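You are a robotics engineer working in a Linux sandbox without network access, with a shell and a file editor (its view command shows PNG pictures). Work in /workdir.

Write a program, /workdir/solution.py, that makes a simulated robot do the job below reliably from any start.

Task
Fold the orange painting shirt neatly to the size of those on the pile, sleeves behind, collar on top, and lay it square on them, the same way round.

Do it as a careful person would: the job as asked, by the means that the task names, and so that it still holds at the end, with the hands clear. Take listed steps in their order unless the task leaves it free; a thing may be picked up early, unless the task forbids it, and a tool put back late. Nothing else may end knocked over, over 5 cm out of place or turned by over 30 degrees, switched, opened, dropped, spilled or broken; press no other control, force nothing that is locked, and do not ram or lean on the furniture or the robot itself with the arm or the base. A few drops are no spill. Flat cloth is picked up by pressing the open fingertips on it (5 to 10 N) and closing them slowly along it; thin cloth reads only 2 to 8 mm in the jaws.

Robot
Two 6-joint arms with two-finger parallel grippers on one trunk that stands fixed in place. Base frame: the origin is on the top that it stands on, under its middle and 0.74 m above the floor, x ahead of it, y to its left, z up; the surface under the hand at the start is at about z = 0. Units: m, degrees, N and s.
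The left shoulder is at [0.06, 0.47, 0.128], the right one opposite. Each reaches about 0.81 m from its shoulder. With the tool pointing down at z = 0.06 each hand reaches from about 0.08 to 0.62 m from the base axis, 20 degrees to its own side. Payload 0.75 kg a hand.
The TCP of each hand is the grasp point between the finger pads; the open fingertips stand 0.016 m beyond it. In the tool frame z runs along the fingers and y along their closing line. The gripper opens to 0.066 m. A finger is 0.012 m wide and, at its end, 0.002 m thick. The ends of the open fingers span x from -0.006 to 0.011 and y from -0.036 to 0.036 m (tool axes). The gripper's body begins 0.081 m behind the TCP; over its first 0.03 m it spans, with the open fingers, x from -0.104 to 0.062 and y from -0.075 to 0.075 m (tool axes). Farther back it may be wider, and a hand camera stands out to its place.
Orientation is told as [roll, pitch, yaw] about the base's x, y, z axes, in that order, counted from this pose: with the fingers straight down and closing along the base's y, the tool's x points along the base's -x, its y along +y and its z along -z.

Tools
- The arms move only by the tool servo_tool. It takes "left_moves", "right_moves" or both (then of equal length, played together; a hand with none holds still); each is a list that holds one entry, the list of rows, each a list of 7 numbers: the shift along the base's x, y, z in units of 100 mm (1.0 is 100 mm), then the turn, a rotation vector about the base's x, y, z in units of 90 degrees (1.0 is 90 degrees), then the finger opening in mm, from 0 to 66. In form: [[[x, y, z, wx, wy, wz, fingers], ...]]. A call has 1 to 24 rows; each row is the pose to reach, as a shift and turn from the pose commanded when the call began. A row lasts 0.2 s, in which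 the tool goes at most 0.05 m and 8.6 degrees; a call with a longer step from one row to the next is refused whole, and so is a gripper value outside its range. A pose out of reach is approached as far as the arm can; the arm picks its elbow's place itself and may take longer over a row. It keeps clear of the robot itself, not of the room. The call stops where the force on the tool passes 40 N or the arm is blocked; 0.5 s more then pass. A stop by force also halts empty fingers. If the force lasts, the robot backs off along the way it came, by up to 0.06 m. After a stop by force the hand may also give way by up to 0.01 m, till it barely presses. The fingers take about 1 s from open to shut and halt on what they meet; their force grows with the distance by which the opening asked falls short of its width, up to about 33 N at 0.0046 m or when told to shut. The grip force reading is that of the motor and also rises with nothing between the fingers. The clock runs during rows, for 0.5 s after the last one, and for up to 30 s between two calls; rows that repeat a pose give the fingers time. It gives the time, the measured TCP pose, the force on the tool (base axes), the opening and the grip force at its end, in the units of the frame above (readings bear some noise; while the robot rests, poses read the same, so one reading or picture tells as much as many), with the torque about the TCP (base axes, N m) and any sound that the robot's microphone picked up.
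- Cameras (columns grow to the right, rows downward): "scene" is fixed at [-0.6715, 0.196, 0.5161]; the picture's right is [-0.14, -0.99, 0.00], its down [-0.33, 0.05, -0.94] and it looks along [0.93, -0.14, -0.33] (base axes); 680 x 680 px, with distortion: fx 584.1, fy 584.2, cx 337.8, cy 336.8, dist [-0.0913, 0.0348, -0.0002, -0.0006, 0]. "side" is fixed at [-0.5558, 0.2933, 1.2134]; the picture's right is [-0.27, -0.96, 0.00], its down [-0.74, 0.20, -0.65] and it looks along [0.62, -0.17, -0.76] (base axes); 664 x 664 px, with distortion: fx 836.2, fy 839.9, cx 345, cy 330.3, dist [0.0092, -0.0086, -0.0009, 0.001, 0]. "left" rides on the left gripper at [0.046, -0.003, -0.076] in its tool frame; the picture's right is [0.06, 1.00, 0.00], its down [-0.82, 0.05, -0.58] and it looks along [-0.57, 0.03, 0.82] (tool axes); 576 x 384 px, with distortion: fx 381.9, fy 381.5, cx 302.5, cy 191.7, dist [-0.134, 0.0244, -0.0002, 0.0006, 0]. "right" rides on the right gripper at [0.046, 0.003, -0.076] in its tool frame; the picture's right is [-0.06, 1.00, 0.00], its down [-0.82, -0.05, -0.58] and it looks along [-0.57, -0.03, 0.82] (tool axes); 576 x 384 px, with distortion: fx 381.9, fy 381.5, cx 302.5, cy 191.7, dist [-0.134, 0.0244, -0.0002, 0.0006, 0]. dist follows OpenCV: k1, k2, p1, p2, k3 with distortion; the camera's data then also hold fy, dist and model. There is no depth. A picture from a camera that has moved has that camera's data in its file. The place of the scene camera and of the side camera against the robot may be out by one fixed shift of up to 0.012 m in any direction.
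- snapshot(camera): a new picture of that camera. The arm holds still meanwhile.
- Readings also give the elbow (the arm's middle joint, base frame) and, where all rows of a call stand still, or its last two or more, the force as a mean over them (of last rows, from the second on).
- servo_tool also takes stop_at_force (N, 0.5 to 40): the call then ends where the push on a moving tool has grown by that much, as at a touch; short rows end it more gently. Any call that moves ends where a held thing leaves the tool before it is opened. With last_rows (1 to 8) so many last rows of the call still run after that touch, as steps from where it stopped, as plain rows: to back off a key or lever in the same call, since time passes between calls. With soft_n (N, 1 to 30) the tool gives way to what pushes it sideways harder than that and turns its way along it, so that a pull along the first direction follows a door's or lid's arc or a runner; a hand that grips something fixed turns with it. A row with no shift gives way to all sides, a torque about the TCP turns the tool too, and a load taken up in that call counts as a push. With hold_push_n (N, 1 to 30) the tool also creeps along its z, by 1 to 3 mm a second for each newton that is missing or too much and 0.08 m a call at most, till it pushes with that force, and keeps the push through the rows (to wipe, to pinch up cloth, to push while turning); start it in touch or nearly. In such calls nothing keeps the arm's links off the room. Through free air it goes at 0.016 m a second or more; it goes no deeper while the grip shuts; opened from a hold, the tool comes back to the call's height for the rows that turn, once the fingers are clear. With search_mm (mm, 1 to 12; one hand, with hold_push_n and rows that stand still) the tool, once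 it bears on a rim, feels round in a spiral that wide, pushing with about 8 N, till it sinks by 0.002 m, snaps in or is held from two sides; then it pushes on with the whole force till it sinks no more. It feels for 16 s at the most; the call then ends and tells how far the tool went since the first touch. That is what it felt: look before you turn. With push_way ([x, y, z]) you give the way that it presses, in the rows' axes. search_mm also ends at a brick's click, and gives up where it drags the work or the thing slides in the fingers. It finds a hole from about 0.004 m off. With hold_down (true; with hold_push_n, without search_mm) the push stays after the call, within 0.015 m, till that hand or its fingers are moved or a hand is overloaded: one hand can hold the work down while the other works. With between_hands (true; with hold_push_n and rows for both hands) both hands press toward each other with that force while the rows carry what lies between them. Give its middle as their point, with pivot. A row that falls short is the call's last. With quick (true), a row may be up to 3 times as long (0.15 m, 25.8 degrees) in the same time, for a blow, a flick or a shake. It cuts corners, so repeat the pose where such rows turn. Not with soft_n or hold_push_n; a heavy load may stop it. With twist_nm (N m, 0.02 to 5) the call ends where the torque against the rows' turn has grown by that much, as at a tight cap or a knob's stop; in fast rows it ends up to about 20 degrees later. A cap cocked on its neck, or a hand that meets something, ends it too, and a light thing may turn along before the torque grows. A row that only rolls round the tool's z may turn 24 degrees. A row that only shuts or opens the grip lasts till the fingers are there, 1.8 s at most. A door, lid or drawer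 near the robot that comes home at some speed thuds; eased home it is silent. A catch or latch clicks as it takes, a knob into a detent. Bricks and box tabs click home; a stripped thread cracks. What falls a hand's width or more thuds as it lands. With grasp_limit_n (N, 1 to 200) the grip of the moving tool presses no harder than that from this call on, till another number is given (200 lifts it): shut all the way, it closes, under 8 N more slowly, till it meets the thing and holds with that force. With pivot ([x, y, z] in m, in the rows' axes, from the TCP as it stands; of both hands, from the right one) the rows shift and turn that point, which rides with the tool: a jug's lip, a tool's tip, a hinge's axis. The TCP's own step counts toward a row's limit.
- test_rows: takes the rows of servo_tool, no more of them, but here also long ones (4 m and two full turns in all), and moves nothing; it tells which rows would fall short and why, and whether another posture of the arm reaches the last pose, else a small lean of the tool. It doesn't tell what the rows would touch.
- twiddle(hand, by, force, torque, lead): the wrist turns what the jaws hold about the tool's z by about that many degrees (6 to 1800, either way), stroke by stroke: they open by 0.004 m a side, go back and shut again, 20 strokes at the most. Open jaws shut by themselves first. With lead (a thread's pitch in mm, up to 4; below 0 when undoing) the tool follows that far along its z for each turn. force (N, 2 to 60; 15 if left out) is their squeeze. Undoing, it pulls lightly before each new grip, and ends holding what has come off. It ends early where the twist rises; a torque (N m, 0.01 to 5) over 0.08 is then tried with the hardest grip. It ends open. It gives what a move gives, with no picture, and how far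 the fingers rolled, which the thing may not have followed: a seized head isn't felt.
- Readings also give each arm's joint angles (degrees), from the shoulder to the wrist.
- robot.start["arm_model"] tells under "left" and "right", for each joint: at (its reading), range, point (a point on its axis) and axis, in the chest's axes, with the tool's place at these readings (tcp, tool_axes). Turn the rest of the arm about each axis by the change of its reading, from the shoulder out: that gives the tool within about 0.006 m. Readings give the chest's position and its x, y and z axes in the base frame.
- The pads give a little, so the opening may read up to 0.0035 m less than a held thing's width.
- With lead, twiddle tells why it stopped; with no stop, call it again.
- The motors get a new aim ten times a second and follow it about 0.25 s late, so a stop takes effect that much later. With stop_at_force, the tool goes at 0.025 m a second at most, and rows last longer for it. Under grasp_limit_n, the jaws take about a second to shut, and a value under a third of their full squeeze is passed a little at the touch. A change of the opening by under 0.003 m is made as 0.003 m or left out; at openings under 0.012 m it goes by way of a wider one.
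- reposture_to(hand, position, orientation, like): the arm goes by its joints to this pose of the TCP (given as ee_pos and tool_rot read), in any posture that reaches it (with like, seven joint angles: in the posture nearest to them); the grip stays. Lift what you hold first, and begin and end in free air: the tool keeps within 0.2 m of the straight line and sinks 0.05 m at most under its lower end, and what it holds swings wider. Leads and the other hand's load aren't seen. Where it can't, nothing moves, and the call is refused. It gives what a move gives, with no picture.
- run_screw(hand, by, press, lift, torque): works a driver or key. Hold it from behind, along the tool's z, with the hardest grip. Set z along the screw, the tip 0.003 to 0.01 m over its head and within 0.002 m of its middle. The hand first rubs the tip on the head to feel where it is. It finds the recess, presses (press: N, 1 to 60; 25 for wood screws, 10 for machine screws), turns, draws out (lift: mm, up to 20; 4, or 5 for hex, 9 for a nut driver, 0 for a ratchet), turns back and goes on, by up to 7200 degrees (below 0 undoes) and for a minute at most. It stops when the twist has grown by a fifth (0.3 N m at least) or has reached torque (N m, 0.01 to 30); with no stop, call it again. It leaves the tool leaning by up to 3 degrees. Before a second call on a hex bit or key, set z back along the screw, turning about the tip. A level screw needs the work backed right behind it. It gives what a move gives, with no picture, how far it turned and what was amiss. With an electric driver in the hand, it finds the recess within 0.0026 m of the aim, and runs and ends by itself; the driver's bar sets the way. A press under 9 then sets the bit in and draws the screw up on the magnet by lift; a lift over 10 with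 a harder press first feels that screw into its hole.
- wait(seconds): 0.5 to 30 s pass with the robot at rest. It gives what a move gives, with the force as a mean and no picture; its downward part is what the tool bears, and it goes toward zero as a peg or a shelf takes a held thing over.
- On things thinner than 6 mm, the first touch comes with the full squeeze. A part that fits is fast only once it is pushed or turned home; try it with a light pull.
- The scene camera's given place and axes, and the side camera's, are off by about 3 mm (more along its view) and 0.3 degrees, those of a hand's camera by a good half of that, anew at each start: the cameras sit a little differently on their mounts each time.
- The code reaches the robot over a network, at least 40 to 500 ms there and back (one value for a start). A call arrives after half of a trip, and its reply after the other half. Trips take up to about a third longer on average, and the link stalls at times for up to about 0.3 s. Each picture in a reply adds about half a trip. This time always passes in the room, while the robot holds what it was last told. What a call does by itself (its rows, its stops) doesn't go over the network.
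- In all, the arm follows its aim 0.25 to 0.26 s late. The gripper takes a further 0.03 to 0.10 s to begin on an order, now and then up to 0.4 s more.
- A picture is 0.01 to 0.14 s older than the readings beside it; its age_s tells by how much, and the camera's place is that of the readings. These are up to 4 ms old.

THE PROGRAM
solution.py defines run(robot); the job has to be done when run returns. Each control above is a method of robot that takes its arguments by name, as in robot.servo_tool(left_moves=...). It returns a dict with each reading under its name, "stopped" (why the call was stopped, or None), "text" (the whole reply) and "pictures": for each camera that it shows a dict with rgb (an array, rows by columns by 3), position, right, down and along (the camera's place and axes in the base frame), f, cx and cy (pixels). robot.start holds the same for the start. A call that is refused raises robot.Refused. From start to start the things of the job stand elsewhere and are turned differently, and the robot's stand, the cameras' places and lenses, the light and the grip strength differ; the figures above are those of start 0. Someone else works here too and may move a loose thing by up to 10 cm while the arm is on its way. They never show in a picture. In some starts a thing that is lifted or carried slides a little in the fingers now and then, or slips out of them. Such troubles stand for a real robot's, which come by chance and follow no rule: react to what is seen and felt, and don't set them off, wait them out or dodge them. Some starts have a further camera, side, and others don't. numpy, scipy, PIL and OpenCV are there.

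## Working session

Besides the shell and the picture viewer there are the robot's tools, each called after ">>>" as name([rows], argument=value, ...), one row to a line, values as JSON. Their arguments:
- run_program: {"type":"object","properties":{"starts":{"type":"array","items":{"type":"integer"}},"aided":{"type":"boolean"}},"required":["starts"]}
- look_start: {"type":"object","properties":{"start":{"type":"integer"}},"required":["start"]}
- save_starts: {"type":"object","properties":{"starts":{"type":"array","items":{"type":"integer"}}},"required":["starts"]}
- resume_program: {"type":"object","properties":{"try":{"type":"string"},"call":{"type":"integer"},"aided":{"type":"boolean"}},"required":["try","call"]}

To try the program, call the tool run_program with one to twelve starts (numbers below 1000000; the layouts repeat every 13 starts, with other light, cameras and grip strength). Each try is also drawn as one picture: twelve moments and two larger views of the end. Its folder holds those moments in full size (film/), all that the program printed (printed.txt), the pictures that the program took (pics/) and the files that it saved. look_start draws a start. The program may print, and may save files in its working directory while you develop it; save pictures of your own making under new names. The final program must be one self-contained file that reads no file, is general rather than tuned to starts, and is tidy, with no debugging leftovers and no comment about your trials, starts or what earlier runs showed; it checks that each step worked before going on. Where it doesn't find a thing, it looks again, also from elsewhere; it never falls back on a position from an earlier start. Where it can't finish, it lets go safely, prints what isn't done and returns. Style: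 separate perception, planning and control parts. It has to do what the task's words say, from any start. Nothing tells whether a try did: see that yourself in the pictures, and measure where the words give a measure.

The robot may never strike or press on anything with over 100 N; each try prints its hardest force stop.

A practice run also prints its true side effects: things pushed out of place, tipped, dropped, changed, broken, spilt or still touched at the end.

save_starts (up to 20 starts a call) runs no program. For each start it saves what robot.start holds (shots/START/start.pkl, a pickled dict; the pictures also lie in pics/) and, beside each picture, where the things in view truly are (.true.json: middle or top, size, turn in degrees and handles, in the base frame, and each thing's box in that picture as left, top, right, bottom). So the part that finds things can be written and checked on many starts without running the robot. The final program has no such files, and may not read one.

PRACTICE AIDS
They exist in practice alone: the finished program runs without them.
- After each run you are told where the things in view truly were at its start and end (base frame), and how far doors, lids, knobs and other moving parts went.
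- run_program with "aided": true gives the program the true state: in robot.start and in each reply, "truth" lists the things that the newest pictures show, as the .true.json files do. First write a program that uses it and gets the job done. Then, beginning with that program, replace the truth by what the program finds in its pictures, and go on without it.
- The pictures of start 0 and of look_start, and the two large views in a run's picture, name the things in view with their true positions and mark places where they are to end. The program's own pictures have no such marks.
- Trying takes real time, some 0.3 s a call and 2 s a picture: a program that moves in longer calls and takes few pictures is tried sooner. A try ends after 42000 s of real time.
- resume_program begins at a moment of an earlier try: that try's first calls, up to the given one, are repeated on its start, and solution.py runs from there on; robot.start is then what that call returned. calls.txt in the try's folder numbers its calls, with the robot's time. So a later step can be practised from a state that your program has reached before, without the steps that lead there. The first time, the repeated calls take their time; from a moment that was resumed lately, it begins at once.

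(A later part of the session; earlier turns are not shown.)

```bash
cd /workdir; cat src/14_shirt.py src/20_reach.py
```

```text
# ======================================================================================
# Perception: the shirt
# ======================================================================================

# The flat pattern: along from the middle of the hem toward the collar, and across.
HEM_CORNER, ARMPIT, CUFF_LOW, CUFF_TOP, SHOULDER_SEAM, COLLAR_TIP, NAPE = np.array(
    [[0, 0.155], [0.256, 0.157], [0.244, 0.197], [0.33, 0.251], [0.395, 0.136], [0.44, 0.052], [0.427, 0]])
HALF_PATTERN = np.array([HEM_CORNER, ARMPIT, CUFF_LOW, CUFF_TOP, SHOULDER_SEAM, [0.428, 0.064], COLLAR_TIP,
                         [0.429, 0.035]])
PATTERN = np.vstack([HALF_PATTERN, NAPE, HALF_PATTERN[::-1] * [1, -1]])
PATTERN_RIM = around(PATTERN, 0.02)
PATTERN_DEPTH = depth_inside(polygon_mask(PATTERN)) - CELL / 2
# The rounded edge of a fold lies this far inside the line about which the cloth is mirrored.
FOLD_LOSS = 0.006
# Freshly folded, the shirt is about this high, and its flower lies at this place of the pattern.
PACKET_HEIGHT, FLOWER = 0.036, np.array([0.27, 0])
# It gets this much shorter as it is carried and laid down.
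SETTLING = 0.008
# The hands that carry the collar over the strip see its hem from this far back.
HEM_VIEW = 0.115


class Sight:
    """The shirt's silhouette on a level plane, each cell from the camera that sees it best."""

    def __init__(self, bench, height):
        self.bench, self.height = bench, height
        self.views = []
        self.rgb = np.zeros(MAP_SHAPE + (3,), np.uint8)
        self.quality = np.zeros(MAP_SHAPE)
        self.ground = (bench.on_table(MAP_XY) > 0.004) & (bench.clearance(MAP_XY) > 0.004)
        self.cloth = self.depth = self.outline = self.petals = self.unknown = self.leeway = self.rim = None

    def add(self, view):
        points = at_height(MAP_XY, self.height)
        rgb = view.sample(points)
        robot = morph(~(is_orange(rgb) | is_blue(rgb)) & (rgb.max(-1) < 88), cv2.MORPH_OPEN, 3)
        clear = (view.sample(points, clear_of_fingers(view)) == 255) & ~morph(robot, cv2.MORPH_DILATE, 3)
        quality = (clear & ~self.bench.pile.shadow(view, self.height)) * unit(view.position - points)[..., 2]
        better = (quality > np.maximum(self.quality, 0.5)) & self.ground
        self.rgb[better], self.quality[better] = rgb[better], quality[better]
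        self.views.append(view)
        self.trace_cloth()

    def trace_cloth(self):
        blue = is_blue(self.rgb)
        parts = blobs(morph(morph(is_orange(self.rgb) | blue, cv2.MORPH_CLOSE, 2), cv2.MORPH_OPEN, 1), 150)
        parts = [part for part in parts if blue[part].mean() < 0.5]
        if parts:
            self.cloth = ndimage.binary_fill_holes(parts[0])
            self.depth, self.outline = depth_inside(self.cloth), outline(self.cloth)
            self.petals = morph(blue, cv2.MORPH_OPEN, 2) & polygon_mask(hull(self.outline))
            self.unknown = ((self.quality == 0) | (depth_inside(self.petals) > -0.042)) & ~self.cloth
            may_hide = self.depth > np.where(self.bench.on_table(MAP_XY) > 0.004, -0.025, -0.1)
            self.leeway = depth_inside(self.cloth | (self.unknown & may_hide))
            rim = self.outline[::3]
            known = read_map(depth_inside(self.unknown), rim) < -0.006
            self.rim = rim[known] if known.sum() > 10 else rim

    def gaps(self):
        """The cells that have still to be looked at."""
        wanted = (self.quality < 0.8) & self.ground & (self.bench.clearance(MAP_XY) > 0.02)
        if self.cloth is not None:
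            wanted &= (self.depth > -0.012) & ((self.depth < 0.02) | (self.quality == 0))
        return morph(wanted, cv2.MORPH_OPEN, 2)

    def share(self):
        """The silhouette's area against that of the flat shirt."""
        return 0.0 if self.cloth is None else self.cloth.sum() / (PATTERN_DEPTH > -CELL / 2).sum()

    def shows_print(self):
        return self.petals.sum() > 120

    def corners(self):
        """The points of the outline that stick out: their indices, and how sharp they are (0.5 if square)."""
        window = disc(14).astype(np.float32)
        filled = cv2.filter2D(self.cloth.astype(np.float32), -1, window / window.sum())
        sharpness = ndimage.gaussian_filter1d(1 - 2 * read_map(filled, self.outline), 1.5, mode="wrap")
        peaks = (sharpness == ndimage.maximum_filter1d(sharpness, 21, mode="wrap")) & (sharpness > 0.08)
        peaks[np.argmax(sharpness)] = True
        return np.nonzero(peaks)[0], sharpness[peaks]

    def ranked_corners(self, merit):
        """The corners, those first that are sharp, clear of the pile and of high merit (a function of their places)."""
        indices, sharpness = self.corners()
        corners = self.outline[indices]
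        return corners[np.argsort(2 * (self.bench.pile.distance(corners) < 0.035) - merit(corners) - 0.06 * sharpness)]

    def stitches(self):
        """For each point of the outline, how clearly (0 to 1) the dark line of a hem runs along it."""
        rim = ndimage.gaussian_filter1d(self.outline, 2, axis=0, mode="wrap")
        inward = across(unit(ndimage.gaussian_filter1d(self.outline, 3, axis=0, order=1, mode="wrap")))
        points = rim[:, None] + np.linspace(0.006, 0.022, 17)[:, None] * inward[:, None]
        shade = ndimage.gaussian_filter1d(read_map(np.log(self.rgb[..., 0] + 5.0), points), 3, axis=0, mode="wrap")
        groove = np.minimum(shade[:, :-8], shade[:, 8:]) - shade[:, 4:-4]
        return np.clip((groove.max(1) - 0.02) / 0.05, 0, 1)

    def grip_at(self, corner):
        """Where to pinch a corner: a frame just inside it that heads out of the cloth."""
        middle = MAP_XY[self.cloth & (norm(MAP_XY - corner) < 0.03)].mean(0)
        return Frame(middle, bearing(corner - middle))

    def bite(self, point, outward, depth):
        """The place on a line through the point that lies so deep inside the cloth's edge; farther in where the
        fingers would have no room at the edge."""
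        line = point + np.arange(0.025, -0.1, -0.001)[:, None] * outward
        fit = (read_map(self.depth, line + depth * outward) > 0) & (self.bench.on_table(line) > 0.014 + depth)
        fit &= norm(line + 0.01 * outward) > MAST_FOOT + 0.019 + depth
        return line[np.argmax(fit)] if fit.any() else point

    def corner_near(self, expected, outward):
        """The point of the silhouette that stands for a corner expected there."""
        return self.outline[np.argmax((self.outline - expected) @ outward - 0.5 * norm(self.outline - expected))]


class Lie:
    """How the shirt lies: the pattern's frame, its stretch and shear, and the lines (frames that head out of
    the cloth) about which parts of it are folded over."""

    def __init__(self, frame, folds=(), strain=(0, 0, 0)):
        self.frame, self.folds, self.strain = frame, list(folds), np.asarray(strain, float)
        self.warp = np.array([[1 + strain[0], 0], [strain[2], 1 + strain[1]]])

    def place(self, pattern_points):
        """Where points of the pattern would lie without the folds."""
        return self.frame.to_table(np.asarray(pattern_points) @ self.warp)

    def in_pattern(self, xy):
        return self.frame.to_local(xy) @ np.linalg.inv(self.warp)

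    def flat_depth(self, xy):
        return read_map(PATTERN_DEPTH, self.in_pattern(xy))

    def depth(self, xy):
        """How far points lie inside the silhouette that the shirt has if it lies so."""
        depth = np.max([self.flat_depth(xy)] + [self.flat_depth(fold.mirror(xy)) for fold in self.folds], 0)
        for fold in self.folds:
            depth = np.minimum(depth, -fold.beyond(xy) - FOLD_LOSS)
        return depth

    def lack(self, sight, pattern_points=PATTERN_RIM):
        """How far points of the pattern fall outside the cloth that is seen."""
        xy = self.place(pattern_points)
        for fold in self.folds:
            beyond = fold.beyond(xy)
            xy = xy - (beyond + np.maximum(np.abs(beyond), FOLD_LOSS))[..., None] * fold.ahead
        return np.maximum(-read_map(sight.leeway, xy), 0)

    def misfit(self, sight, stride=1):
        """The mean distance between the two silhouettes."""
        return sum(np.minimum(np.abs(misses), 0.03).mean(-1)
                   for misses in (self.depth(sight.rim[::2 * stride]), self.lack(sight, PATTERN_RIM[::stride])))

    def refined(self, sight):
        """The lie near this one that fits the silhouette best."""
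        def varied(change):
            folds = [Frame(fold.to_table([shift, 0]), fold.angle + 4 * swing)
                     for fold, (shift, swing) in zip(self.folds, change[6:].reshape(-1, 2))]
            return Lie(Frame(self.frame.origin + change[:2], self.frame.angle + 4 * change[2]), folds, 4 * change[3:6])

        def residuals(change):
            lie = varied(change)
            misses = np.r_[lie.depth(sight.rim), lie.lack(sight)]
            return np.r_[misses / np.hypot(1, misses / 0.005) ** 0.7, [0.8, 0.8, 0.3] * lie.strain, 0.2 * change]

        start = np.r_[0, 0, 0, self.strain / 4, np.zeros(2 * len(self.folds))]
        return varied(least_squares(residuals, start, x_scale=0.01, max_nfev=30).x)


class Flank:
    """A guess at one side of the shirt: two corners of the outline as its hem corner and the top of its cuff.

    sign tells on which side of the pattern it lies; the doubt is small if the cloth between and beside the corners
    is shaped and stitched as a side seam and a sleeve are.
    """

    def __init__(self, sight, stitches, hem, cuff, sign, hem_sharpness):
        def stray(anchor, pattern_anchor, *stations):
            line = np.concatenate([np.linspace(a, b, 8) for a, b in zip(stations, stations[1:])])
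            points = Frame(anchor, angle + swings[:, None]).to_table((line - pattern_anchor) * [1, sign])
            return np.minimum(np.abs(read_map(sight.depth, points)), 0.03).mean(1)

        def stitched(index, first, last):
            return stitches.take(index + sign * np.arange(first, last), mode="wrap").mean()

        self.hem, self.cuff, self.sign = sight.outline[hem], sight.outline[cuff], sign
        chord, swings = (CUFF_TOP - HEM_CORNER) * [1, sign], np.radians(np.arange(-30, 31, 3))
        angle = bearing(self.cuff - self.hem) - bearing(chord)
        seam = stray(self.hem, HEM_CORNER, HEM_CORNER, ARMPIT - [0.04, 0]) + 0.01 * np.abs(swings)
        sleeve = (stray(self.cuff, CUFF_TOP, CUFF_TOP, CUFF_LOW, ARMPIT, ARMPIT - [0.04, 0])
                  + stray(self.cuff, CUFF_TOP, CUFF_TOP, SHOULDER_SEAM) + 0.02 * np.abs(swings))
        self.body = Frame(self.hem, angle + swings[np.argmin(seam)])
        self.sleeve = Frame(self.cuff, angle + swings[np.argmin(sleeve)])
        self.doubt = (seam.min() + sleeve.min() + 0.15 * abs(norm(self.cuff - self.hem) - 0.335)
                      + 0.01 * (1 - stitched(cuff, 3, 33)) + 0.006 * stitched(cuff, -50, -5)
                      + 0.009 * stitched(hem, -90, -5) + 0.02 * max(0.4 - hem_sharpness, 0))


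def find_flanks(sight):
    """All guesses at a side of the shirt, the likeliest first."""
    stitches, corners = sight.stitches(), list(zip(*sight.corners()))
    return sorted((Flank(sight, stitches, hem, cuff, sign, sharpness)
                   for (hem, sharpness), (cuff, _), sign in itertools.product(corners, corners, (1, -1))
                   if 0.24 < norm(sight.outline[hem] - sight.outline[cuff]) < 0.39), key=lambda flank: flank.doubt)


def fit_flat(sight):
    """The flat lie that explains the silhouette best."""
    angles = np.radians(np.arange(0, 360, 5))
    origins = Frame(MAP_XY[sight.cloth].mean(0), angles).to_table([-0.22, 0])
    misfits = Lie(Frame(origins[:, None], angles[:, None])).misfit(sight)
    return min((Lie(Frame(origins[i], angles[i])).refined(sight) for i in np.argsort(misfits)[:4]),
               key=lambda lie: lie.misfit(sight))


def is_flat(sight, lie, ease=0.0):
    """Whether the shirt's body lies as the pattern does, whatever the sleeves do; ease (m) widens the limits."""
    lanes, lack = np.abs(PATTERN_RIM[:, 1]), lie.lack(sight)
    body, excess = lack[lanes < ARMPIT[1] + 0.003], np.maximum(-lie.depth(sight.rim), 0)
    return (body.mean() + excess.mean() < 0.0044 + ease / 2 and max(body.max(), excess.max()) < 0.03 + 2 * ease
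            and lack[lanes < 0.11].max() < 0.015 + ease and np.abs(lie.strain).max() < 0.07)


class Oblong:
    """The box round a silhouette with two straight sides. Its frame lies at its rear end and heads along its middle
    to the tips of the collar; the bulge tells how far anything sticks out at its sides or rear."""

    def __init__(self, sight, angle):
        self.sight, self.frame = sight, Frame(MAP_XY[sight.cloth].mean(0), angle)
        for _ in range(3):
            along = self.frame.beyond(sight.outline)
            stations = np.linspace(along.min() + 0.02, along.max() - 0.055, 61)
            apart = sight.bench.pile.distance(self.places(stations[:, None], np.linspace(-0.1, 0.1, 7))).min(1)
            stations = stations[apart >= min(0.025, np.percentile(apart, 75))]
            right, left = self.limits(stations, 1)
            self.width = np.median(left - right)
            plain = np.argsort(np.abs(left - right - self.width))[:3 * len(stations) // 4]
            slope, offset = np.polyfit(stations[plain], (left + right)[plain] / 2, 1)
            self.frame = Frame(self.frame.to_table([0, offset]), self.frame.angle + np.arctan(slope))
        lanes = np.linspace(0.02, 0.08, 31) * [[1], [-1]]
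        rear = np.percentile(self.limits(lanes[:, -10:])[0], 30)
        self.frame = Frame(self.frame.to_table([rear, 0]), self.frame.angle)
        front = self.limits(lanes)[1]
        self.tips = np.column_stack([front.max(1), lanes[[0, 1], front.argmax(1)]])
        self.length, self.collar_lane = self.tips.mean(0)
        local = self.frame.to_local(sight.outline)
        self.bulge = max(np.abs(local[:, 1]).max() - self.width / 2, -local[:, 0].min())

    def limits(self, offsets, axis=0):
        """Where the cloth begins and ends on lines that run along an axis of the frame, at these offsets from it."""
        steps = np.arange(-0.3, 0.5, 0.001)
        local = np.stack(np.broadcast_arrays(steps, np.asarray(offsets)[..., None]), -1)
        inside = read_map(self.sight.depth, self.frame.to_table(np.roll(local, axis, -1))) > 0
        return steps[inside.argmax(-1)], steps[::-1][inside[..., ::-1].argmax(-1)]

    def lanes(self, station, inset):
        """Two offsets from the middle that lie so far inside the cloth's sides at a station."""
        return np.array(self.limits(station, 1)) + [inset, -inset]

    def places(self, stations, lanes):
        return self.frame.to_table(np.stack(np.broadcast_arrays(stations, lanes), -1))

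    def corners(self):
        return box([0, -self.width / 2], [self.length, self.width / 2])


def find_hem(views, pile, expected):
    """The frame of a strip that lies about as expected, from pictures of its hem end; None if that is not clear."""
< truncated lines 269-309 >
...lf, pile, ease):
        """Whether it is neat, apart from how its halves lie on each other."""
        return (-0.021 - ease < self.width - pile.width < 0.021 + ease + abs(self.skew) / 4
                and self.bulge < 0.012 + ease and self.stray < 0.017 + ease)

    def is_square(self, pile, ease):
        return (abs(self.length - SETTLING - pile.length) < 0.016 + ease and abs(self.skew) < 0.026 + 2 * ease
                and abs(self.collar_lane) < 0.016 + ease)

    def frame_with(self, chest):
        """Where the packet lies if its chest is seen there."""
        return Frame(chest.to_table(self.chest.to_local(self.frame.origin)),
                     self.frame.angle + chest.angle - self.chest.angle)


def overhang(view, pile):
    """How far cloth reaches beyond the pile's edges."""
    cloth = morph(is_orange(view.sample(at_height(MAP_XY, pile.height + PACKET_HEIGHT / 2))), cv2.MORPH_OPEN, 1)
    return pile.distance(outline(blobs(cloth, 1)[0])).max()


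# ======================================================================================
# Planning: postures and paths of the arms
# ======================================================================================

PARKED = np.radians([25, -42, 100, 0, 105, 0])
YAWS = np.radians(np.arange(-180, 180, 10))
LEANS = np.radians(np.arange(-110, 111, 5))
TIP = np.array([0.002, 0.0, FINGERTIP])
NEAREST_REACH, EASY_SPAN = 0.168, 0.58


class Room:
    """What the arms must keep clear of: the mast, their own bases, the table, the walls and the pile.

    The caution widens the berth round the robot's own parts after a move has fallen short.
    """

    def __init__(self, wall_behind=-0.2, wall_ahead=0.56, pile=None):
        self.wall_ahead, self.wall_behind, self.pile, self.caution = wall_ahead, wall_behind, pile, 0.0

    def floor(self, xy):
        """How high the fingertips have to stay so as not to push the pile."""
        return (self.pile.height + 0.012) * np.clip((0.035 - self.pile.distance(xy)) / 0.02, 0, 1)

    def gap(self, hand, q):
        balls = arm_balls(hand, q)
        x, y, z = np.moveaxis(balls, -1, 0)
        mast = np.hypot(x + 0.3 * np.clip(z - 0.08, 0, 0.5) - 0.07 * (z > 0.58), y)
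        mast = mast - np.interp(z - BALL_RADII, [0.04, 0.1, 0.52, 0.6], [MAST_FOOT, 0.048, 0.04, 0.07])
        base = np.hypot(x - SHOULDER[hand][0], y - SHOULDER[hand][1])
        fingers = np.arange(len(BALL_RADII)) < 2
        base = np.where(fingers, np.hypot(base, np.maximum(z - 0.043, 0)) - NEAREST_REACH + BALL_RADII[0],
                        np.where(z < 0.2, base - ARM_FOOT - 0.009, 1))
        table = np.where(fingers, 1, z - 0.015)
        walls = np.minimum(self.wall_ahead - x, x - self.wall_behind) - 0.01
        robot = np.minimum(mast - 0.01 * fingers, base) - self.caution
        return (np.minimum(robot, np.minimum(table, walls)) - BALL_RADII).min(-1)


def camera_postures(view, places, along, room):
    """Postures that put the hand's camera at such places, looking along such ways; with its places and axes."""
    right = unit(np.cross(along, [1.0, 0, 0]))
    spins = turn(2, np.radians(np.arange(0, 360, 20)))
    cameras = (np.stack([right, np.cross(along, right), along], -1)[:, None] @ spins).reshape(-1, 3, 3)
    places = np.repeat(places, len(spins), 0)
    axes = cameras @ view.mount[1].T
    q, possible = joints_for(view.hand, places - axes @ view.mount[0], axes)
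    possible &= (np.abs(q[:, 3]) < np.radians(60)) & (q[:, 4] > np.radians(25))
    possible[possible] = room.gap(view.hand, q[possible]) > 0.025
    return q[possible], places[possible], cameras[possible]


def calibration_postures(view, flower, room, seed):
    """Postures on the hand's own side that look at the print from all round, in the order of the wrist's roll."""
    side = SIDE[view.hand]
    places = lattice([0.1, -0.1, 0.22], [0.45, 0.45, 0.57], 0.05).reshape(-1, 3) * [1, side, 1]
    q, places, _ = camera_postures(view, places, unit(flower - places), room)
    own_side = (side * arm_balls(view.hand, q)[..., 1] - BALL_RADII).min(-1) > 0.03
    easy = (q[:, 0] > np.radians(-40)) & (q[:, 0] < np.radians(100)) & (q[:, 2] < np.radians(145))
    steepness = np.where(own_side & easy, unit(places - flower)[:, 2], 0)
    q = q[steepness > min(0.55, 0.8 * steepness.max())]
    scaled = q * [2, 2, 1.5, 1.5, 1.5, 0.7]
    chosen = [np.random.default_rng(seed).integers(len(q))]
    while len(chosen) < 8:
        chosen.append(np.argmax(norm(scaled[:, None] - scaled[chosen]).min(1)))
    return sorted(q[chosen], key=lambda posture: posture[5])


class Lookouts:
    """The postures from which a hand's camera looks down on the table while the other arm is parked."""

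    def __init__(self, view, room):
        self.view, self.clear = copy.copy(view), clear_of_fingers(view)
        spots = lattice([0.04, -0.07], [0.46, 0.42], 0.07).reshape(-1, 2) * [1, SIDE[view.hand]]
        places = np.vstack([at_height(spots, height) for height in (0.44, 0.56)])
        ways = unit(at_height(np.vstack([[0, 0], 0.35 * heading(np.arange(6) * np.pi / 3)]), -1))
        q, places, axes = camera_postures(
            view, np.repeat(places, len(ways), 0), np.tile(ways, (len(places), 1)), room)
        pair = {view.hand: q, OTHER[view.hand]: PARKED}
        free = gap_between_arms(pair["left"], pair["right"]) > 0.08
        self.q, self.view.position, self.view.axes = q[free], places[free, None], axes[free]

    def best(self, points, now, used):
        """The posture that sees most of the points most steeply and is unlike those used, with its worth."""
        columns, rows = np.moveaxis(self.view.project(points).astype(int), -1, 0)
        seen = self.clear[rows.clip(0, self.clear.shape[0] - 1), columns.clip(0, self.clear.shape[1] - 1)] > 0
        steepness = unit(self.view.position - points)[..., 2]
        worth = (seen * np.where(steepness > 0.81, steepness, 0.3 * steepness)).mean(1)
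        worth -= 0.01 * np.abs(self.q - now).max(1)
        for posture in used:
            worth -= np.abs(self.q - posture).max(1) < 0.3
        return worth.max(), self.q[np.argmax(worth)]


def joint_ramp(start, end):
    """Rows, by hand, that go straight in the joints at the pace of free moves."""
    count = 1
    for hand in HANDS:
        tcp, axes = tool_pose(hand, np.linspace(start[hand], end[hand], 13))
        count = max(count, 12 * norm(np.diff(tcp, axis=0)).max() / 0.085,
                    12 * norm(turn_between(axes[:-1], axes[1:])).max() / np.radians(21))
    return {hand: np.linspace(start[hand], end[hand], int(np.ceil(count)) + 1)[1:] for hand in HANDS}


def free_route(start, goal, room, fixed=()):
    """Rows from one pair of postures to another that keep clear of everything; fixed hands stay put."""
    def margins(postures):
        gaps = [gap_between_arms(postures["left"], postures["right"]) - 0.04]
        for hand, q in postures.items():
            gaps += [room.gap(hand, q) - 0.015, arm_balls(hand, q)[..., 2] - BALL_RADII - 0.09]
        return np.array([np.min(gap) for gap in gaps])

    def drawn_back(hand, share, amount, swinging):
        q = start[hand] + share * (goal[hand] - start[hand])
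        swing = swinging * (np.minimum(q[0], PARKED[0]) - q[0])
        return q if hand in fixed else q + amount * np.r_[swing, (PARKED - q)[1:5], 0]

    def detours():
        yield []
        for shares in ([(0.5, 0.5)], [(1, 0)], [(0, 1)], [(0.15, 0.15), (0.85, 0.85)], [(0, 0), (1, 1)]):
            for amounts in sorted(itertools.product((0, 0.3, 0.6, 1), repeat=2), key=sum):
                for swinging in (0.5, 0):
                    yield [{hand: drawn_back(hand, share[i], amounts[i], swinging) for i, hand in enumerate(HANDS)}
                           for share in shares]

    start, goal = ({hand: postures[hand] for hand in HANDS} for postures in (start, goal))
    allowed = np.minimum(np.minimum(margins(start), margins(goal)) - 0.004, 0)
    best, least = None, 0.012
    for detour in detours():
        legs = list(zip([start] + detour, detour + [goal]))
        way = {hand: np.concatenate([np.linspace(a[hand], b[hand], 40) for a, b in legs]) for hand in HANDS}
        lack = (allowed - margins(way)).max()
        if lack < least:
            best, least = legs, lack
        if lack <= 0:
            break
    if best is None:
        raise Trouble("no free way for the arms")
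    ramps = [joint_ramp(*leg) for leg in best]
    return {hand: np.concatenate([ramp[hand] for ramp in ramps]) for hand in HANDS}


class Stroke:
    """A path of one hand's fingertips, from rows of x, y, z, the tool's yaw and how firmly that is to be kept.

    The slants (plane vectors, radians) tell which way the tool tilts from straight down. Up to the row of a pinch
    the hand stands off the path along its closing line; after it, the tool swings outward as far as the reach asks.
    """

    def __init__(self, hand, rows, pinch=-np.inf, slants=(0, 0), standoff=(0, 0)):
        self.points, self.yaw, self.firmness, self.pinch = rows[:, :3], rows[:, 3], rows[:, 4], pinch
        self.standoffs = (np.arange(len(rows)) <= pinch)[:, None] * at_height(standoff, 0)
        reach, tool = self.points - SHOULDER[hand], TOOL_LENGTH + FINGERTIP
        outward = unit(reach[:, :2])
        kink = np.arccos(np.clip((norm(reach) ** 2 + tool ** 2 - EASY_SPAN ** 2) / (2 * tool * norm(reach)), -1, 0.9))
        swing = np.clip(np.arccos(-unit(reach)[:, 2]) - kink - (outward * slants).sum(-1), 0, 1.3)
        swing *= np.clip((np.arange(len(rows)) - pinch) / 4, 0, 1)
        self.tilts = Rotation.from_rotvec(at_height(-across(slants + swing[:, None] * outward), 0)).as_matrix()

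    def pose(self, index, twist, lean):
        axes = self.tilts[index] @ tool_axes(self.yaw[index] + twist, lean)
        closing = unit(axes[..., 1] * [1, 1, 0])
        tips = self.points[index] + closing * (closing * self.standoffs[index]).sum(-1, keepdims=True)
        return tcp_at(tips, axes), axes


def tcp_at(tips, axes):
    """Where the TCP is when the lower edge of the fingertips is at these points."""
    return tips - axes @ TIP + 0.007 * np.abs(axes[..., 2:, 0]) * UP


def posture_costs(hand, stroke, room, other):
    """For each point of a stroke and each way to hold the tool: how awkward that is (inf if impossible).

    other is the other arm's track of joint angles, or its stroke if that is yet to be planned, or None.
    """
    tcp, axes = stroke.pose(np.arange(len(stroke.points))[:, None, None], YAWS[:, None], LEANS)
    q, possible = joints_for(hand, tcp, axes)
    if stroke.pinch >= 0:
        pressed = tcp[stroke.pinch] - stroke.standoffs[0] - 0.008 * UP
        possible[stroke.pinch] &= joints_for(hand, pressed, axes[stroke.pinch])[1]
    cost = (8 * stroke.firmness[:, None] * wrap(YAWS, np.pi) ** 2)[..., None] + 0.5 * LEANS ** 2
    possible &= cost < 12
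    gap = room.gap(hand, q[possible])
    index = np.nonzero(possible)[0]
    crowding = 0
    if isinstance(other, Stroke):
        way = (other.points - stroke.points)[index, None]
        beyond = ((arm_balls(hand, q[possible]) - stroke.points[index, None] - way / 2) * unit(way)).sum(-1)
        crowding = 40 * np.clip((beyond + BALL_RADII).max(-1) + 0.01, 0, 1)
    elif other is not None:
        pair = {hand: q[possible], OTHER[hand]: other[index]}
        gap = np.minimum(gap, gap_between_arms(pair["left"], pair["right"]) - 0.015 - room.caution)
    slack = np.minimum(q[possible] - JOINT_MIN, JOINT_MAX - q[possible]).min(-1)
    extra = np.full(cost.shape, np.inf)
    tight = crowding + 60 * np.clip(0.02 - gap, 0, 1) + 6 * np.clip(0.12 - slack, 0, 1) + 0.02 * q[possible, 5] ** 2
    extra[possible] = np.where(gap > 0, tight, np.inf)
    return cost + extra, q


def plan_stroke(hand, stroke, room, other=None, start_q=None):
    """Joint angles along a stroke, with the tool turned and leaned as little as the reach allows, and the cost."""
    costs, q = posture_costs(hand, stroke, room, other)
    total = costs[0]
    if start_q is not None:
        apart = np.where(np.isfinite(total), np.abs(q[0] - start_q).max(-1), np.inf)
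        total = np.where(apart <= apart.min(), total, np.inf)
    moves = list(itertools.product(range(-1, 2), range(-3, 4)))
    origins = []
    for cost, before, after in zip(costs[1:], q[..., 3::2], q[1:, ..., 3::2]):
        padded = np.pad(np.dstack([total, before]), ((0, 0), (3, 3), (0, 0)), constant_values=np.inf)
        options = np.array([np.roll(padded, move, (0, 1))[:, 3:-3] for move in moves])
        rolls = np.abs(options[..., 1:] - after).max(-1)
        options = np.where(rolls < 0.8, options[..., 0] + (np.square(moves) @ [0.12, 0.08])[:, None, None], np.inf)
        origins.append(options.argmin(0))
        total = options.min(0) + cost
    if not np.isfinite(total.min()):
        raise Trouble(f"the {hand} hand cannot follow the path")
    states = [np.array(np.unravel_index(total.argmin(), total.shape))]
    for origin in origins[::-1]:
        states.append(states[-1] - moves[origin[states[-1][0] % len(YAWS), states[-1][1]]])
    states = np.array(states[::-1])
    coarse = q[np.arange(len(states)), states[:, 0] % len(YAWS), states[:, 1]]
    eased = ndimage.gaussian_filter1d(states.astype(float), 1.0, axis=0, mode="nearest")
    offsets = [YAWS[0], LEANS[0]] + eased * [YAWS[1] - YAWS[0], LEANS[1] - LEANS[0]]
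    fine, possible = joints_for(hand, *stroke.pose(np.arange(len(states)), *offsets.T))
    possible &= np.abs(fine - coarse).max(-1) < 0.5
    return np.where(possible[:, None], fine, coarse), total.min() / len(states)


def plan_strokes(strokes, room, now=None):
    """Joint angles for strokes of equal length that are played together, and the cost.

    now holds the postures of hands that go on from where they are, or that stay there.
    """
    now = now or {}
    count = len(next(iter(strokes.values())).points)
    tracks = {hand: np.tile(q, (count, 1)) for hand, q in now.items() if hand not in strokes}
    farthest_first = sorted(strokes, key=lambda hand: -norm(strokes[hand].points - SHOULDER[hand]).max())
    total = 0
    for hand in farthest_first:
        other = tracks.get(OTHER[hand], strokes.get(OTHER[hand]))
        tracks[hand], cost = plan_stroke(hand, strokes[hand], room, other, now.get(hand))
        total += cost
    return {hand: tracks[hand] for hand in strokes}, total


def waypoint(points, yaw, firmness):
    """The rows of all hands' strokes at one moment."""
    return np.column_stack([points, *np.broadcast_arrays(yaw, firmness, points[:, 0])[:2]])


def trace(waypoints):
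    """Rows (moment by hand by column) that lead through the waypoints, all hands in step."""
    rows = [np.array(waypoints[:1])]
    for a, b in zip(waypoints, waypoints[1:]):
        count = max(norm((b - a)[:, :3]).max() / 0.041, np.abs(b - a)[:, 3].max() / np.radians(14), 1)
        rows.append(np.linspace(a, b, int(np.ceil(count)) + 1)[1:])
    return np.concatenate(rows)
```

```bash
cd /workdir; cat src/25_moves.py
```

```text
# ======================================================================================
# Planning: spreading the shirt out
# ======================================================================================

HOVER, LOW = 0.075, 0.012
LONGEST_HANG, LAY_SWEEP = 0.51, 0.07
# At an edge, the fingers meet so far inside the cloth. The hand moves in by this share of its opening as they shut,
# so that the inner finger hardly drags the cloth and the outer one sweeps all its layers up.
BITE, SCOOP = 0.02, 1 / 3
SIDE_GRIPS = np.array([CUFF_TOP - [0.002, BITE], HEM_CORNER + [0.018, -BITE]])


class Move:
    """Joint tracks that come down on the first waypoint, pinch there, let go at the last and draw back.

    Outward points from the pinch over the cloth's edge. The fingers begin at the opening and let go by the parting;
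    the wipe then brushes the pinched bit flat. Two hands that work close together toe in (radians), which keeps their
    wrists apart. What they pinch has to be at least of that thickness. The outcome outlines where the cloth is to lie
    afterwards. A move that aims at a hem (a frame) pauses where the hands see it.
    """

    def __init__(self, room, hands, waypoints, outcome, outward=(0, 0), opening=0.039, parting=0.022, wipe=(0, 0),
                 toe_in=0.0, thickness=0.0017, hem=None):
        def displaced(rows, shift, rise):
            return np.hstack([rows[:, :3] + at_height(shift, rise), rows[:, 3:]])

        first, last = waypoints[0], waypoints[-1]
        approach = trace([displaced(first, (0, 0), HOVER), displaced(first, (0, 0), 0.004)])
        carry = trace([first, displaced(first, (0, 0), LOW), *waypoints[1:]])[1:]
        wiping = [displaced(last, wipe, 0.003)] if np.any(wipe) else []
        self.rows = np.concatenate([approach, carry, trace([last, *wiping, displaced(last, wipe, HOVER)])[1:]])
        self.pinch = self.pause = len(approach) - 1
        self.release = self.pinch + len(carry)
        if hem:
            self.pause = np.nonzero(hem.beyond(self.rows[..., :2]).mean(1) > HEM_VIEW - 0.002)[0][-1]
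        self.room, self.hands, self.outcome, self.toe_in, self.hem = room, hands, outcome, toe_in, hem
        self.opening, self.parting, self.starts, self.ends = 1000 * opening, 1000 * parting, first[:, :2], last[:, :2]
        self.standoffs, self.thickness = SCOOP * opening * np.broadcast_to(outward, self.starts.shape), thickness
        self.tracks, self.cost = self.plan(0, {hand: PARKED for hand in HANDS if hand not in hands})
        self.cost += sum(16 * (1 + tool_pose(hand, track[self.pinch])[1][2, 2]) for hand, track in self.tracks.items())

    def plan(self, first, now):
        rows = self.rows[first:].copy()
        carried = rows[max(self.pinch + 2 - first, 0):]
        carried[..., 2] = np.maximum(carried[..., 2], self.room.floor(carried[..., :2]))
        slants = self.toe_in * unit((rows[:, ::-1] - rows)[..., :2])
        return plan_strokes({hand: Stroke(hand, rows[:, i], self.pinch - first, slants[:, i], self.standoffs[i])
                             for i, hand in enumerate(self.hands)}, self.room, now)

    def aim_at(self, hem):
        """Bend the path after the pause toward where the hem really lies."""
        rows = self.rows[self.pause:]
        shares = np.clip(np.arange(len(rows)) / 3, 0, 1)[:, None]
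        rows[..., :2] += shares[..., None] * (hem.to_table(self.hem.to_local(rows[..., :2])) - rows[..., :2])
        rows[..., 3] += shares * (hem.angle - self.hem.angle)
        rest, _ = self.plan(self.pause, {hand: track[self.pause] for hand, track in self.tracks.items()})
        for hand, track in self.tracks.items():
            track[self.pause:] = rest[hand]
        self.outcome = hem.to_table(self.hem.to_local(self.outcome))


def first_possible(plan, options, most):
    """The plan for the first of the options that the arms can follow, or None."""
    for option in itertools.islice(options, most):
        try:
            return plan(*option)
        except Trouble:
            continue
    return None


def cheapest(plan, options):
    """The plan for that one of the options which suits the arms best."""
    moves = [move for move in (first_possible(plan, [option], 1) for option in options) if move]
    if not moves:
        raise Trouble("the arms cannot follow the path")
    return min(moves, key=lambda move: move.cost)


def awkwardness(hand, tips):
    """Roughly how far (m) places of the fingertips lie outside the hand's easy reach."""
    offset, height = tips[..., :2] - SHOULDER[hand][:2], tips[..., 2]
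    radius = norm(offset)
    past_middle = np.clip(0.1 - SIDE[hand] * tips[..., 1], 0, 0.1) / 0.1
    return (np.maximum(np.hypot(radius, height - 0.08) - 0.66, 0) + np.maximum(0.21 + 0.2 * height - radius, 0)
            + past_middle * np.maximum(0.1 - 0.1 * height - 0.1 * SIDE[hand] * tips[..., 1] - tips[..., 0], 0))


def best_spots(bench, angles, body, marks, visits):
    """Frames on the table, the best first, in which a body of cloth lies free, its marks can be pinched and the
    hands reach the places that they visit; all these are given in the frame."""
    origins = lattice([0.0, -0.14], [0.54, 0.5], 0.02).reshape(-1, 2) * [1, bench.side]
    origins, angles = np.repeat(origins, len(angles), 0), np.tile(angles, len(origins))
    frames = Frame(origins[:, None], angles[:, None])
    inside = [point for point in lattice(body.min(0) + 0.03, body.max(0), 0.06).reshape(-1, 2)
              if cv2.pointPolygonTest(np.float32(body), point, False) > 0]
    body, marks = frames.to_table(np.vstack([around(body, 0.05), inside])), frames.to_table(marks)
    intrusion = np.maximum(0.012 - bench.clearance(body), 0)
    cost = 4 * np.maximum(0.01 - bench.on_table(body), 0).mean(1) + 0.3 * np.maximum(0.1 - norm(body).min(1), 0)
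    cost[(bench.on_table(body) < 0).mean(1) > 0.15] = np.inf
    cost += 4 * np.maximum(0.045 - bench.pile.distance(body).min(1), 0)
    cost += 3 * intrusion.max(1) + 20 * intrusion[:, -len(inside):].max(1)
    cost += (2 * np.maximum(0.025 - bench.on_table(marks), 0) + np.maximum(0.045 - bench.clearance(marks), 0)).sum(1)
    for hand, places in visits.items():
        tips = at_height(frames.to_table(places[:, :2]), places[:, 2])
        cost += awkwardness(hand, tips).sum(1) + 0.1 * ((norm(tips - SHOULDER[hand]) - 0.45) ** 2).mean(1)
        cost += 8 * np.maximum(tips[..., 0].max(1) + 0.045 - bench.walls[1], 0)
        cost += 20 * np.maximum(NEAREST_REACH + 0.012 - norm(tips[..., :2] - SHOULDER[hand][:2]).min(1), 0)
    while np.isfinite(cost.min()):
        best = np.argmin(cost)
        yield Frame(origins[best], angles[best])
        cost[norm(origins - origins[best]) + 0.2 * np.abs(angles - angles[best]) < 0.05] = np.inf


def laying_path(ends, depths, way, sweep, floor=0.0):
    """Places (moment by hand) that lay hanging cloth down along a way, so that the hands end at these points.

    depths tells how much cloth hangs under each hand; its lower end is first swept along so that it trails.
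    """
    depths = np.asarray(depths, float)
    stages = [(-0.03, sweep), (0.02, 0.8 * sweep), (0.4 * depths.min(), 0), (depths.min() - LOW, 0),
              (depths.max() - LOW, 0)]
    places = [at_height(ends - way * (np.maximum(depths - laid, 0) + lag + 0.008)[:, None],
                        floor + np.maximum(depths - laid, LOW)) for laid, lag in dict.fromkeys(stages)]
    places[0][:, :2] = places[1][:, :2] - 0.02 * way
    return np.array(places + [at_height(ends, floor + LOW)])


def lift_and_lay(starts, yaw, twist, laying, firmness, stages=((0.05, 0.3), (0.35, 0.7), (0.7, 0.95))):
    """Waypoints that lift cloth from the starts, turn it by the twist on the way and follow the laying path.

    The stages tell which shares of the way and of the rise are done together.
    """
    tops = laying[0]
    middle, arms = starts.mean(0), (starts - starts.mean(0))[:, :2]
    waypoints = [waypoint(starts, yaw, 3)]
    for travel, rise in stages:
        tilt = rise * (tops[:, 2] - tops[:, 2].mean())
        spread = np.sqrt(np.maximum(norm(arms) ** 2 - tilt ** 2, 0))[:, None] * heading(bearing(arms) + travel * twist)
        centre = middle + np.array([travel, travel, rise]) * (tops.mean(0) - middle)
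        waypoints.append(waypoint(centre + at_height(spread, tilt), yaw + travel * twist, firmness))
    return waypoints + [waypoint(places, yaw + twist, firmness) for places in laying]


def plan_one_handed_lay(bench, room, hand, grip, inward, floor=0.0):
    """One hand lifts the shirt at a grip and lays it down at full length, with that end toward the pile (inward) or
    away from it. The stacker cannot reach so far, and only brings it over."""
    length = LONGEST_HANG if hand == bench.folder else LONGEST_HANG / 2
    body = box([0.02 - length, -0.08], [0, 0.08])
    laying = laying_path(np.zeros((1, 2)), [length], np.array([1.0, 0]), 0.05, floor=0.008)
    visits = {OTHER[hand]: np.array([[0 if inward else 0.08 - length, 0, 0]]), hand: laying[[0, 2, -1], 0]}
    angles = bench.side * np.radians(np.arange(70, 111, 10) - 180 * inward)
    spot = next(best_spots(bench, angles, body, np.array([[0, 0], [0.03 - length, 0]]), visits), None)
    if spot is None:
        raise Trouble("there is no room for the shirt")
    waypoints = lift_and_lay(at_height(grip.origin[None], floor + 0.004), grip.angle, 0,
                             at_height(spot.to_table(laying[..., :2]), laying[..., 2]), 0)
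    waypoints[0][:, 4] = 0.5
    return Move(room, [hand], waypoints, spot.to_table(body), opening=0.036, parting=0.04)


def plan_drawing_out(bench, room, sight, corners, inward):
    """Lay the shirt out by the first of these corners that a hand reaches."""
    return first_possible(lambda hand, corner: plan_one_handed_lay(bench, room, hand, sight.grip_at(corner), inward),
                          itertools.product((bench.folder, bench.stacker), corners[:4]), 8)


def plan_clearing(bench, room):
    """Take the shirt off the pile."""
    grip = Frame(bench.pile.frame.to_table([0.02, 0]), bench.pile.frame.angle)
    return plan_one_handed_lay(bench, room, bench.stacker, grip, False, bench.pile.height + 0.01)


def plan_two_handed_lay(bench, room, starts, ends, body, way, angles, marks, gather=0.0, outward=(0, 0)):
    """Folder and stacker lift the cloth at the starts and lay it down where there is room.

    Their ends, the body of the cloth, the way of laying it and the marks that are to be pinched next are given in the
    cloth's frame. As it sinks, the folder draws nearer to the stacker by the gather.
    """
    hands = [bench.folder, bench.stacker]
    laying = laying_path(ends, ends @ way - (body @ way).min(), way, LAY_SWEEP)
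    laying[:, 0, 0] += gather * np.clip((laying[:, 0, 2] - LOW) / 0.2, 0, 1)
    visits = {hand: np.vstack([laying[[0, 2, -1], i], at_height(marks[i], 0)]) for i, hand in enumerate(hands)}
    yaw = bearing(starts[0] - starts[1])

    def plan(spot):
        places = at_height(spot.to_table(laying[..., :2]), laying[..., 2])
        before, after = wrap(np.array([yaw, bearing(places[-1, 0] - places[-1, 1])]) - bench.side * np.pi / 2)
        waypoints = lift_and_lay(at_height(starts, 0), yaw, after - before, places, 0.12)
        return Move(room, hands, waypoints, spot.to_table(body), outward, parting=0.026, wipe=0.02 * spot.turned(way))

    return first_possible(plan, zip(best_spots(bench, angles, body, np.vstack(marks), visits)), 6)


def within_reach(bench, grips):
    """Whether the folder can take the first of two points while the stacker takes the second."""
    strain = max(awkwardness(hand, at_height(grip, 0)) for hand, grip in zip((bench.folder, bench.stacker), grips))
    return strain < 0.1 and bench.side * unit(grips[0] - grips[1])[1] > -0.35 and bench.on_table(grips).min() > 0.012


def plan_stretching(bench, room, sight, head):
    """Both hands lift a drawn-out shirt by its head and its tail, so that it falls open, and lay it down: away
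    from the robot where the table is deep enough for that, else toward it."""
    tails = sight.ranked_corners(lambda corners: norm(corners - head))
    heads = sight.ranked_corners(lambda corners: norm(corners - tails[0]) - 0.5 * norm(corners - head))
    options = [np.array([sight.grip_at(end).origin for end in (heads[0], tail)]) for tail in tails[:2]]
    options = [grips[np.argsort(-bench.side * grips[:, 1])] for grips in options if norm(grips[0] - grips[1]) > 0.33]
    sense, gather = (-1, 0.0) if bench.front > 0.52 else (1, 0.52 - bench.front)
    way = np.array([0, sense * bench.side])

    def plan(grips):
        span = min(norm(grips[0] - grips[1]) + 0.02, 0.48)
        ends = np.array([[min(span, 0.48 - gather), 0], [0, 0]])
        body = np.vstack([ends + [[0.02, 0], [-0.02, 0]], [0.14, 0] - 0.32 * way, [span - 0.14, 0] - 0.24 * way])
        return plan_two_handed_lay(bench, room, grips, ends, body, way,
                                   bench.side * np.radians(90 + sense * np.arange(-7.5, 31, 7.5)),
                                   [body[[2]], ends[[1]] - 0.02 * way], span - ends[0, 0])

    return next(filter(None, (plan(grips) for grips in options if within_reach(bench, grips))), None)


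def side_grips(sight, lie, sign):
    """About where to pinch the sleeve and the hem corner of one side of a spread shirt."""
    def place(pattern_point):
        return lie.place(np.asarray(pattern_point) * [1, sign])

    grips = place(SIDE_GRIPS)
    for i, (corner, outward) in enumerate(((CUFF_TOP, [0, 1]), (HEM_CORNER, [-1, 1]))):
        expected = place(corner)
        if min(sight.bench.on_table(expected), sight.bench.clearance(expected)) > 0.006:
            found = sight.corner_near(expected, unit(place(corner + outward) - expected))
            grip = grips[i] + found - expected
            grips[i] = grip if read_map(sight.depth, grip) > 0.005 else sight.grip_at(found).origin
    return grips


def plan_spreading(bench, room, sight, bite, grips, sign, tuck=0.0):
    """Both hands lift the shirt by the sleeve and the hem corner of one side and lay it flat toward the robot,
    with its collar away from the pile. The tuck tells how far short of its end the sleeve is taken."""
    outward = sign * across(unit(grips[0] - grips[1]))
    bites = np.array([sight.bite(grip, outward, bite) for grip in grips])
    if not within_reach(bench, bites):
        return None
    held = SIDE_GRIPS - np.outer(np.maximum((grips - bites) @ outward + [tuck, 0], 0), [0, 1])
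    slack = max(norm(held[0] - held[1]) - norm(bites[0] - bites[1]) - 0.04, 0)
    ends = (held + [[0.018, -0.006], [0.018 + slack, -0.006]]) * [1, bench.side]
    marks = [CUFF_TOP * [[1, 0.95], [1, -0.95]], HEM_CORNER * [[1, 0.95], [1, 0.4], [1, -0.4], [1, -0.9]]]
    return plan_two_handed_lay(bench, room, bites, ends, PATTERN, np.array([0, bench.side]),
                               bench.side * np.radians(np.arange(70, 131, 5)), marks, outward=outward)


class Unfolding:
    """Chooses the moves that work a crumpled shirt open.

    Whatever the shirt hangs by, a corner of it comes lowest. Hung by that corner in turn and then stretched between
    both ends, it falls open so far that a sleeve and the hem corner of the same side show. By these it is laid flat.
    If laying it again and again does not help, its body is twisted and is hung out by a sleeve.
    """

    def __init__(self, bench, room, seed):
        self.bench, self.room = bench, room
        self.chance = np.random.default_rng(seed)
        self.stage, self.released, self.spreads = "opened", np.zeros((0, 2)), 0

    def spreading_offers(self, sight, bite, lie, flanks):
        bench, room = self.bench, self.room
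        if lie.misfit(sight) < 0.022 and sight.share() > 0.8:
            near = np.sign(lie.frame.ahead[1])
            for sign in (-near, near) if sight.shows_print() else (near, -near):
                grips = side_grips(sight, lie, sign)
                tuck = SIDE_GRIPS[0, 1] - sign * lie.in_pattern(grips[0])[1]
                yield plan_spreading(bench, room, sight, bite, grips, sign, tuck * (tuck > 0.025))
        for flank in flanks:
            if flank.doubt < flanks[0].doubt + 0.006:
                grips = np.array([sight.grip_at(corner).origin for corner in (flank.cuff, flank.hem)])
                yield plan_spreading(bench, room, sight, bite, grips, flank.sign)

    def offers(self, sight, bite, lie):
        """Moves (or None where one is out of reach) with the stages that they lead to, the most promising first."""
        bench, room, hung = self.bench, self.room, self.stage.startswith("hung")
        most_doubt = 0.028 if hung else 0.04 if sight.share() < 0.42 else 0.0485
        flanks = [flank for flank in find_flanks(sight)[:3] if flank.doubt < most_doubt]
        if self.spreads < 4 - sight.shows_print() or (is_flat(sight, lie) and self.spreads < 6):
            yield from (("spread", move) for move in self.spreading_offers(sight, bite, lie, flanks))
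        else:
            yield "hung by a corner", plan_drawing_out(bench, room, sight, [flank.cuff for flank in flanks], False)
        if flanks:
            yield "hung by a corner", plan_drawing_out(bench, room, sight, [flanks[0].hem], True)
        if self.stage == "hung by a corner":
            yield "opened", plan_stretching(bench, room, sight, self.released[0])
        if hung:
            tails = sight.ranked_corners(lambda corners: norm(corners - self.released[0]))
            inward = bench.side * (self.released[0] - tails[0])[1] > 0
            yield "hung by a corner", plan_drawing_out(bench, room, sight, tails, inward)
        ajar = sight.share() > 0.45
        yield ("hung by a corner" if ajar else "hung",
               plan_drawing_out(bench, room, sight, sight.ranked_corners(self.freshness), ajar))

    def freshness(self, corners):
        """How far corners stick out; those just let go of count less, lest the same pleats be pinched again."""
        stale = (norm(corners[:, None] - self.released) < 0.07).any(1)
        return norm(corners - corners.mean(0)) - stale + self.chance.uniform(0, 0.05 * len(self.released), len(corners))

    def choose(self, sight, bite, lie, skip):
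        """The best offer after skipping so many, as far as there are any."""
        possible = ((stage, move) for stage, move in self.offers(sight, bite, lie) if move)
        return [(self.stage, None), *itertools.islice(possible, skip + 1)][-1]

    def note(self, stage, move):
        self.stage, self.released, self.spreads = stage, move.ends, (self.spreads + 1) * (stage == "spread")
```

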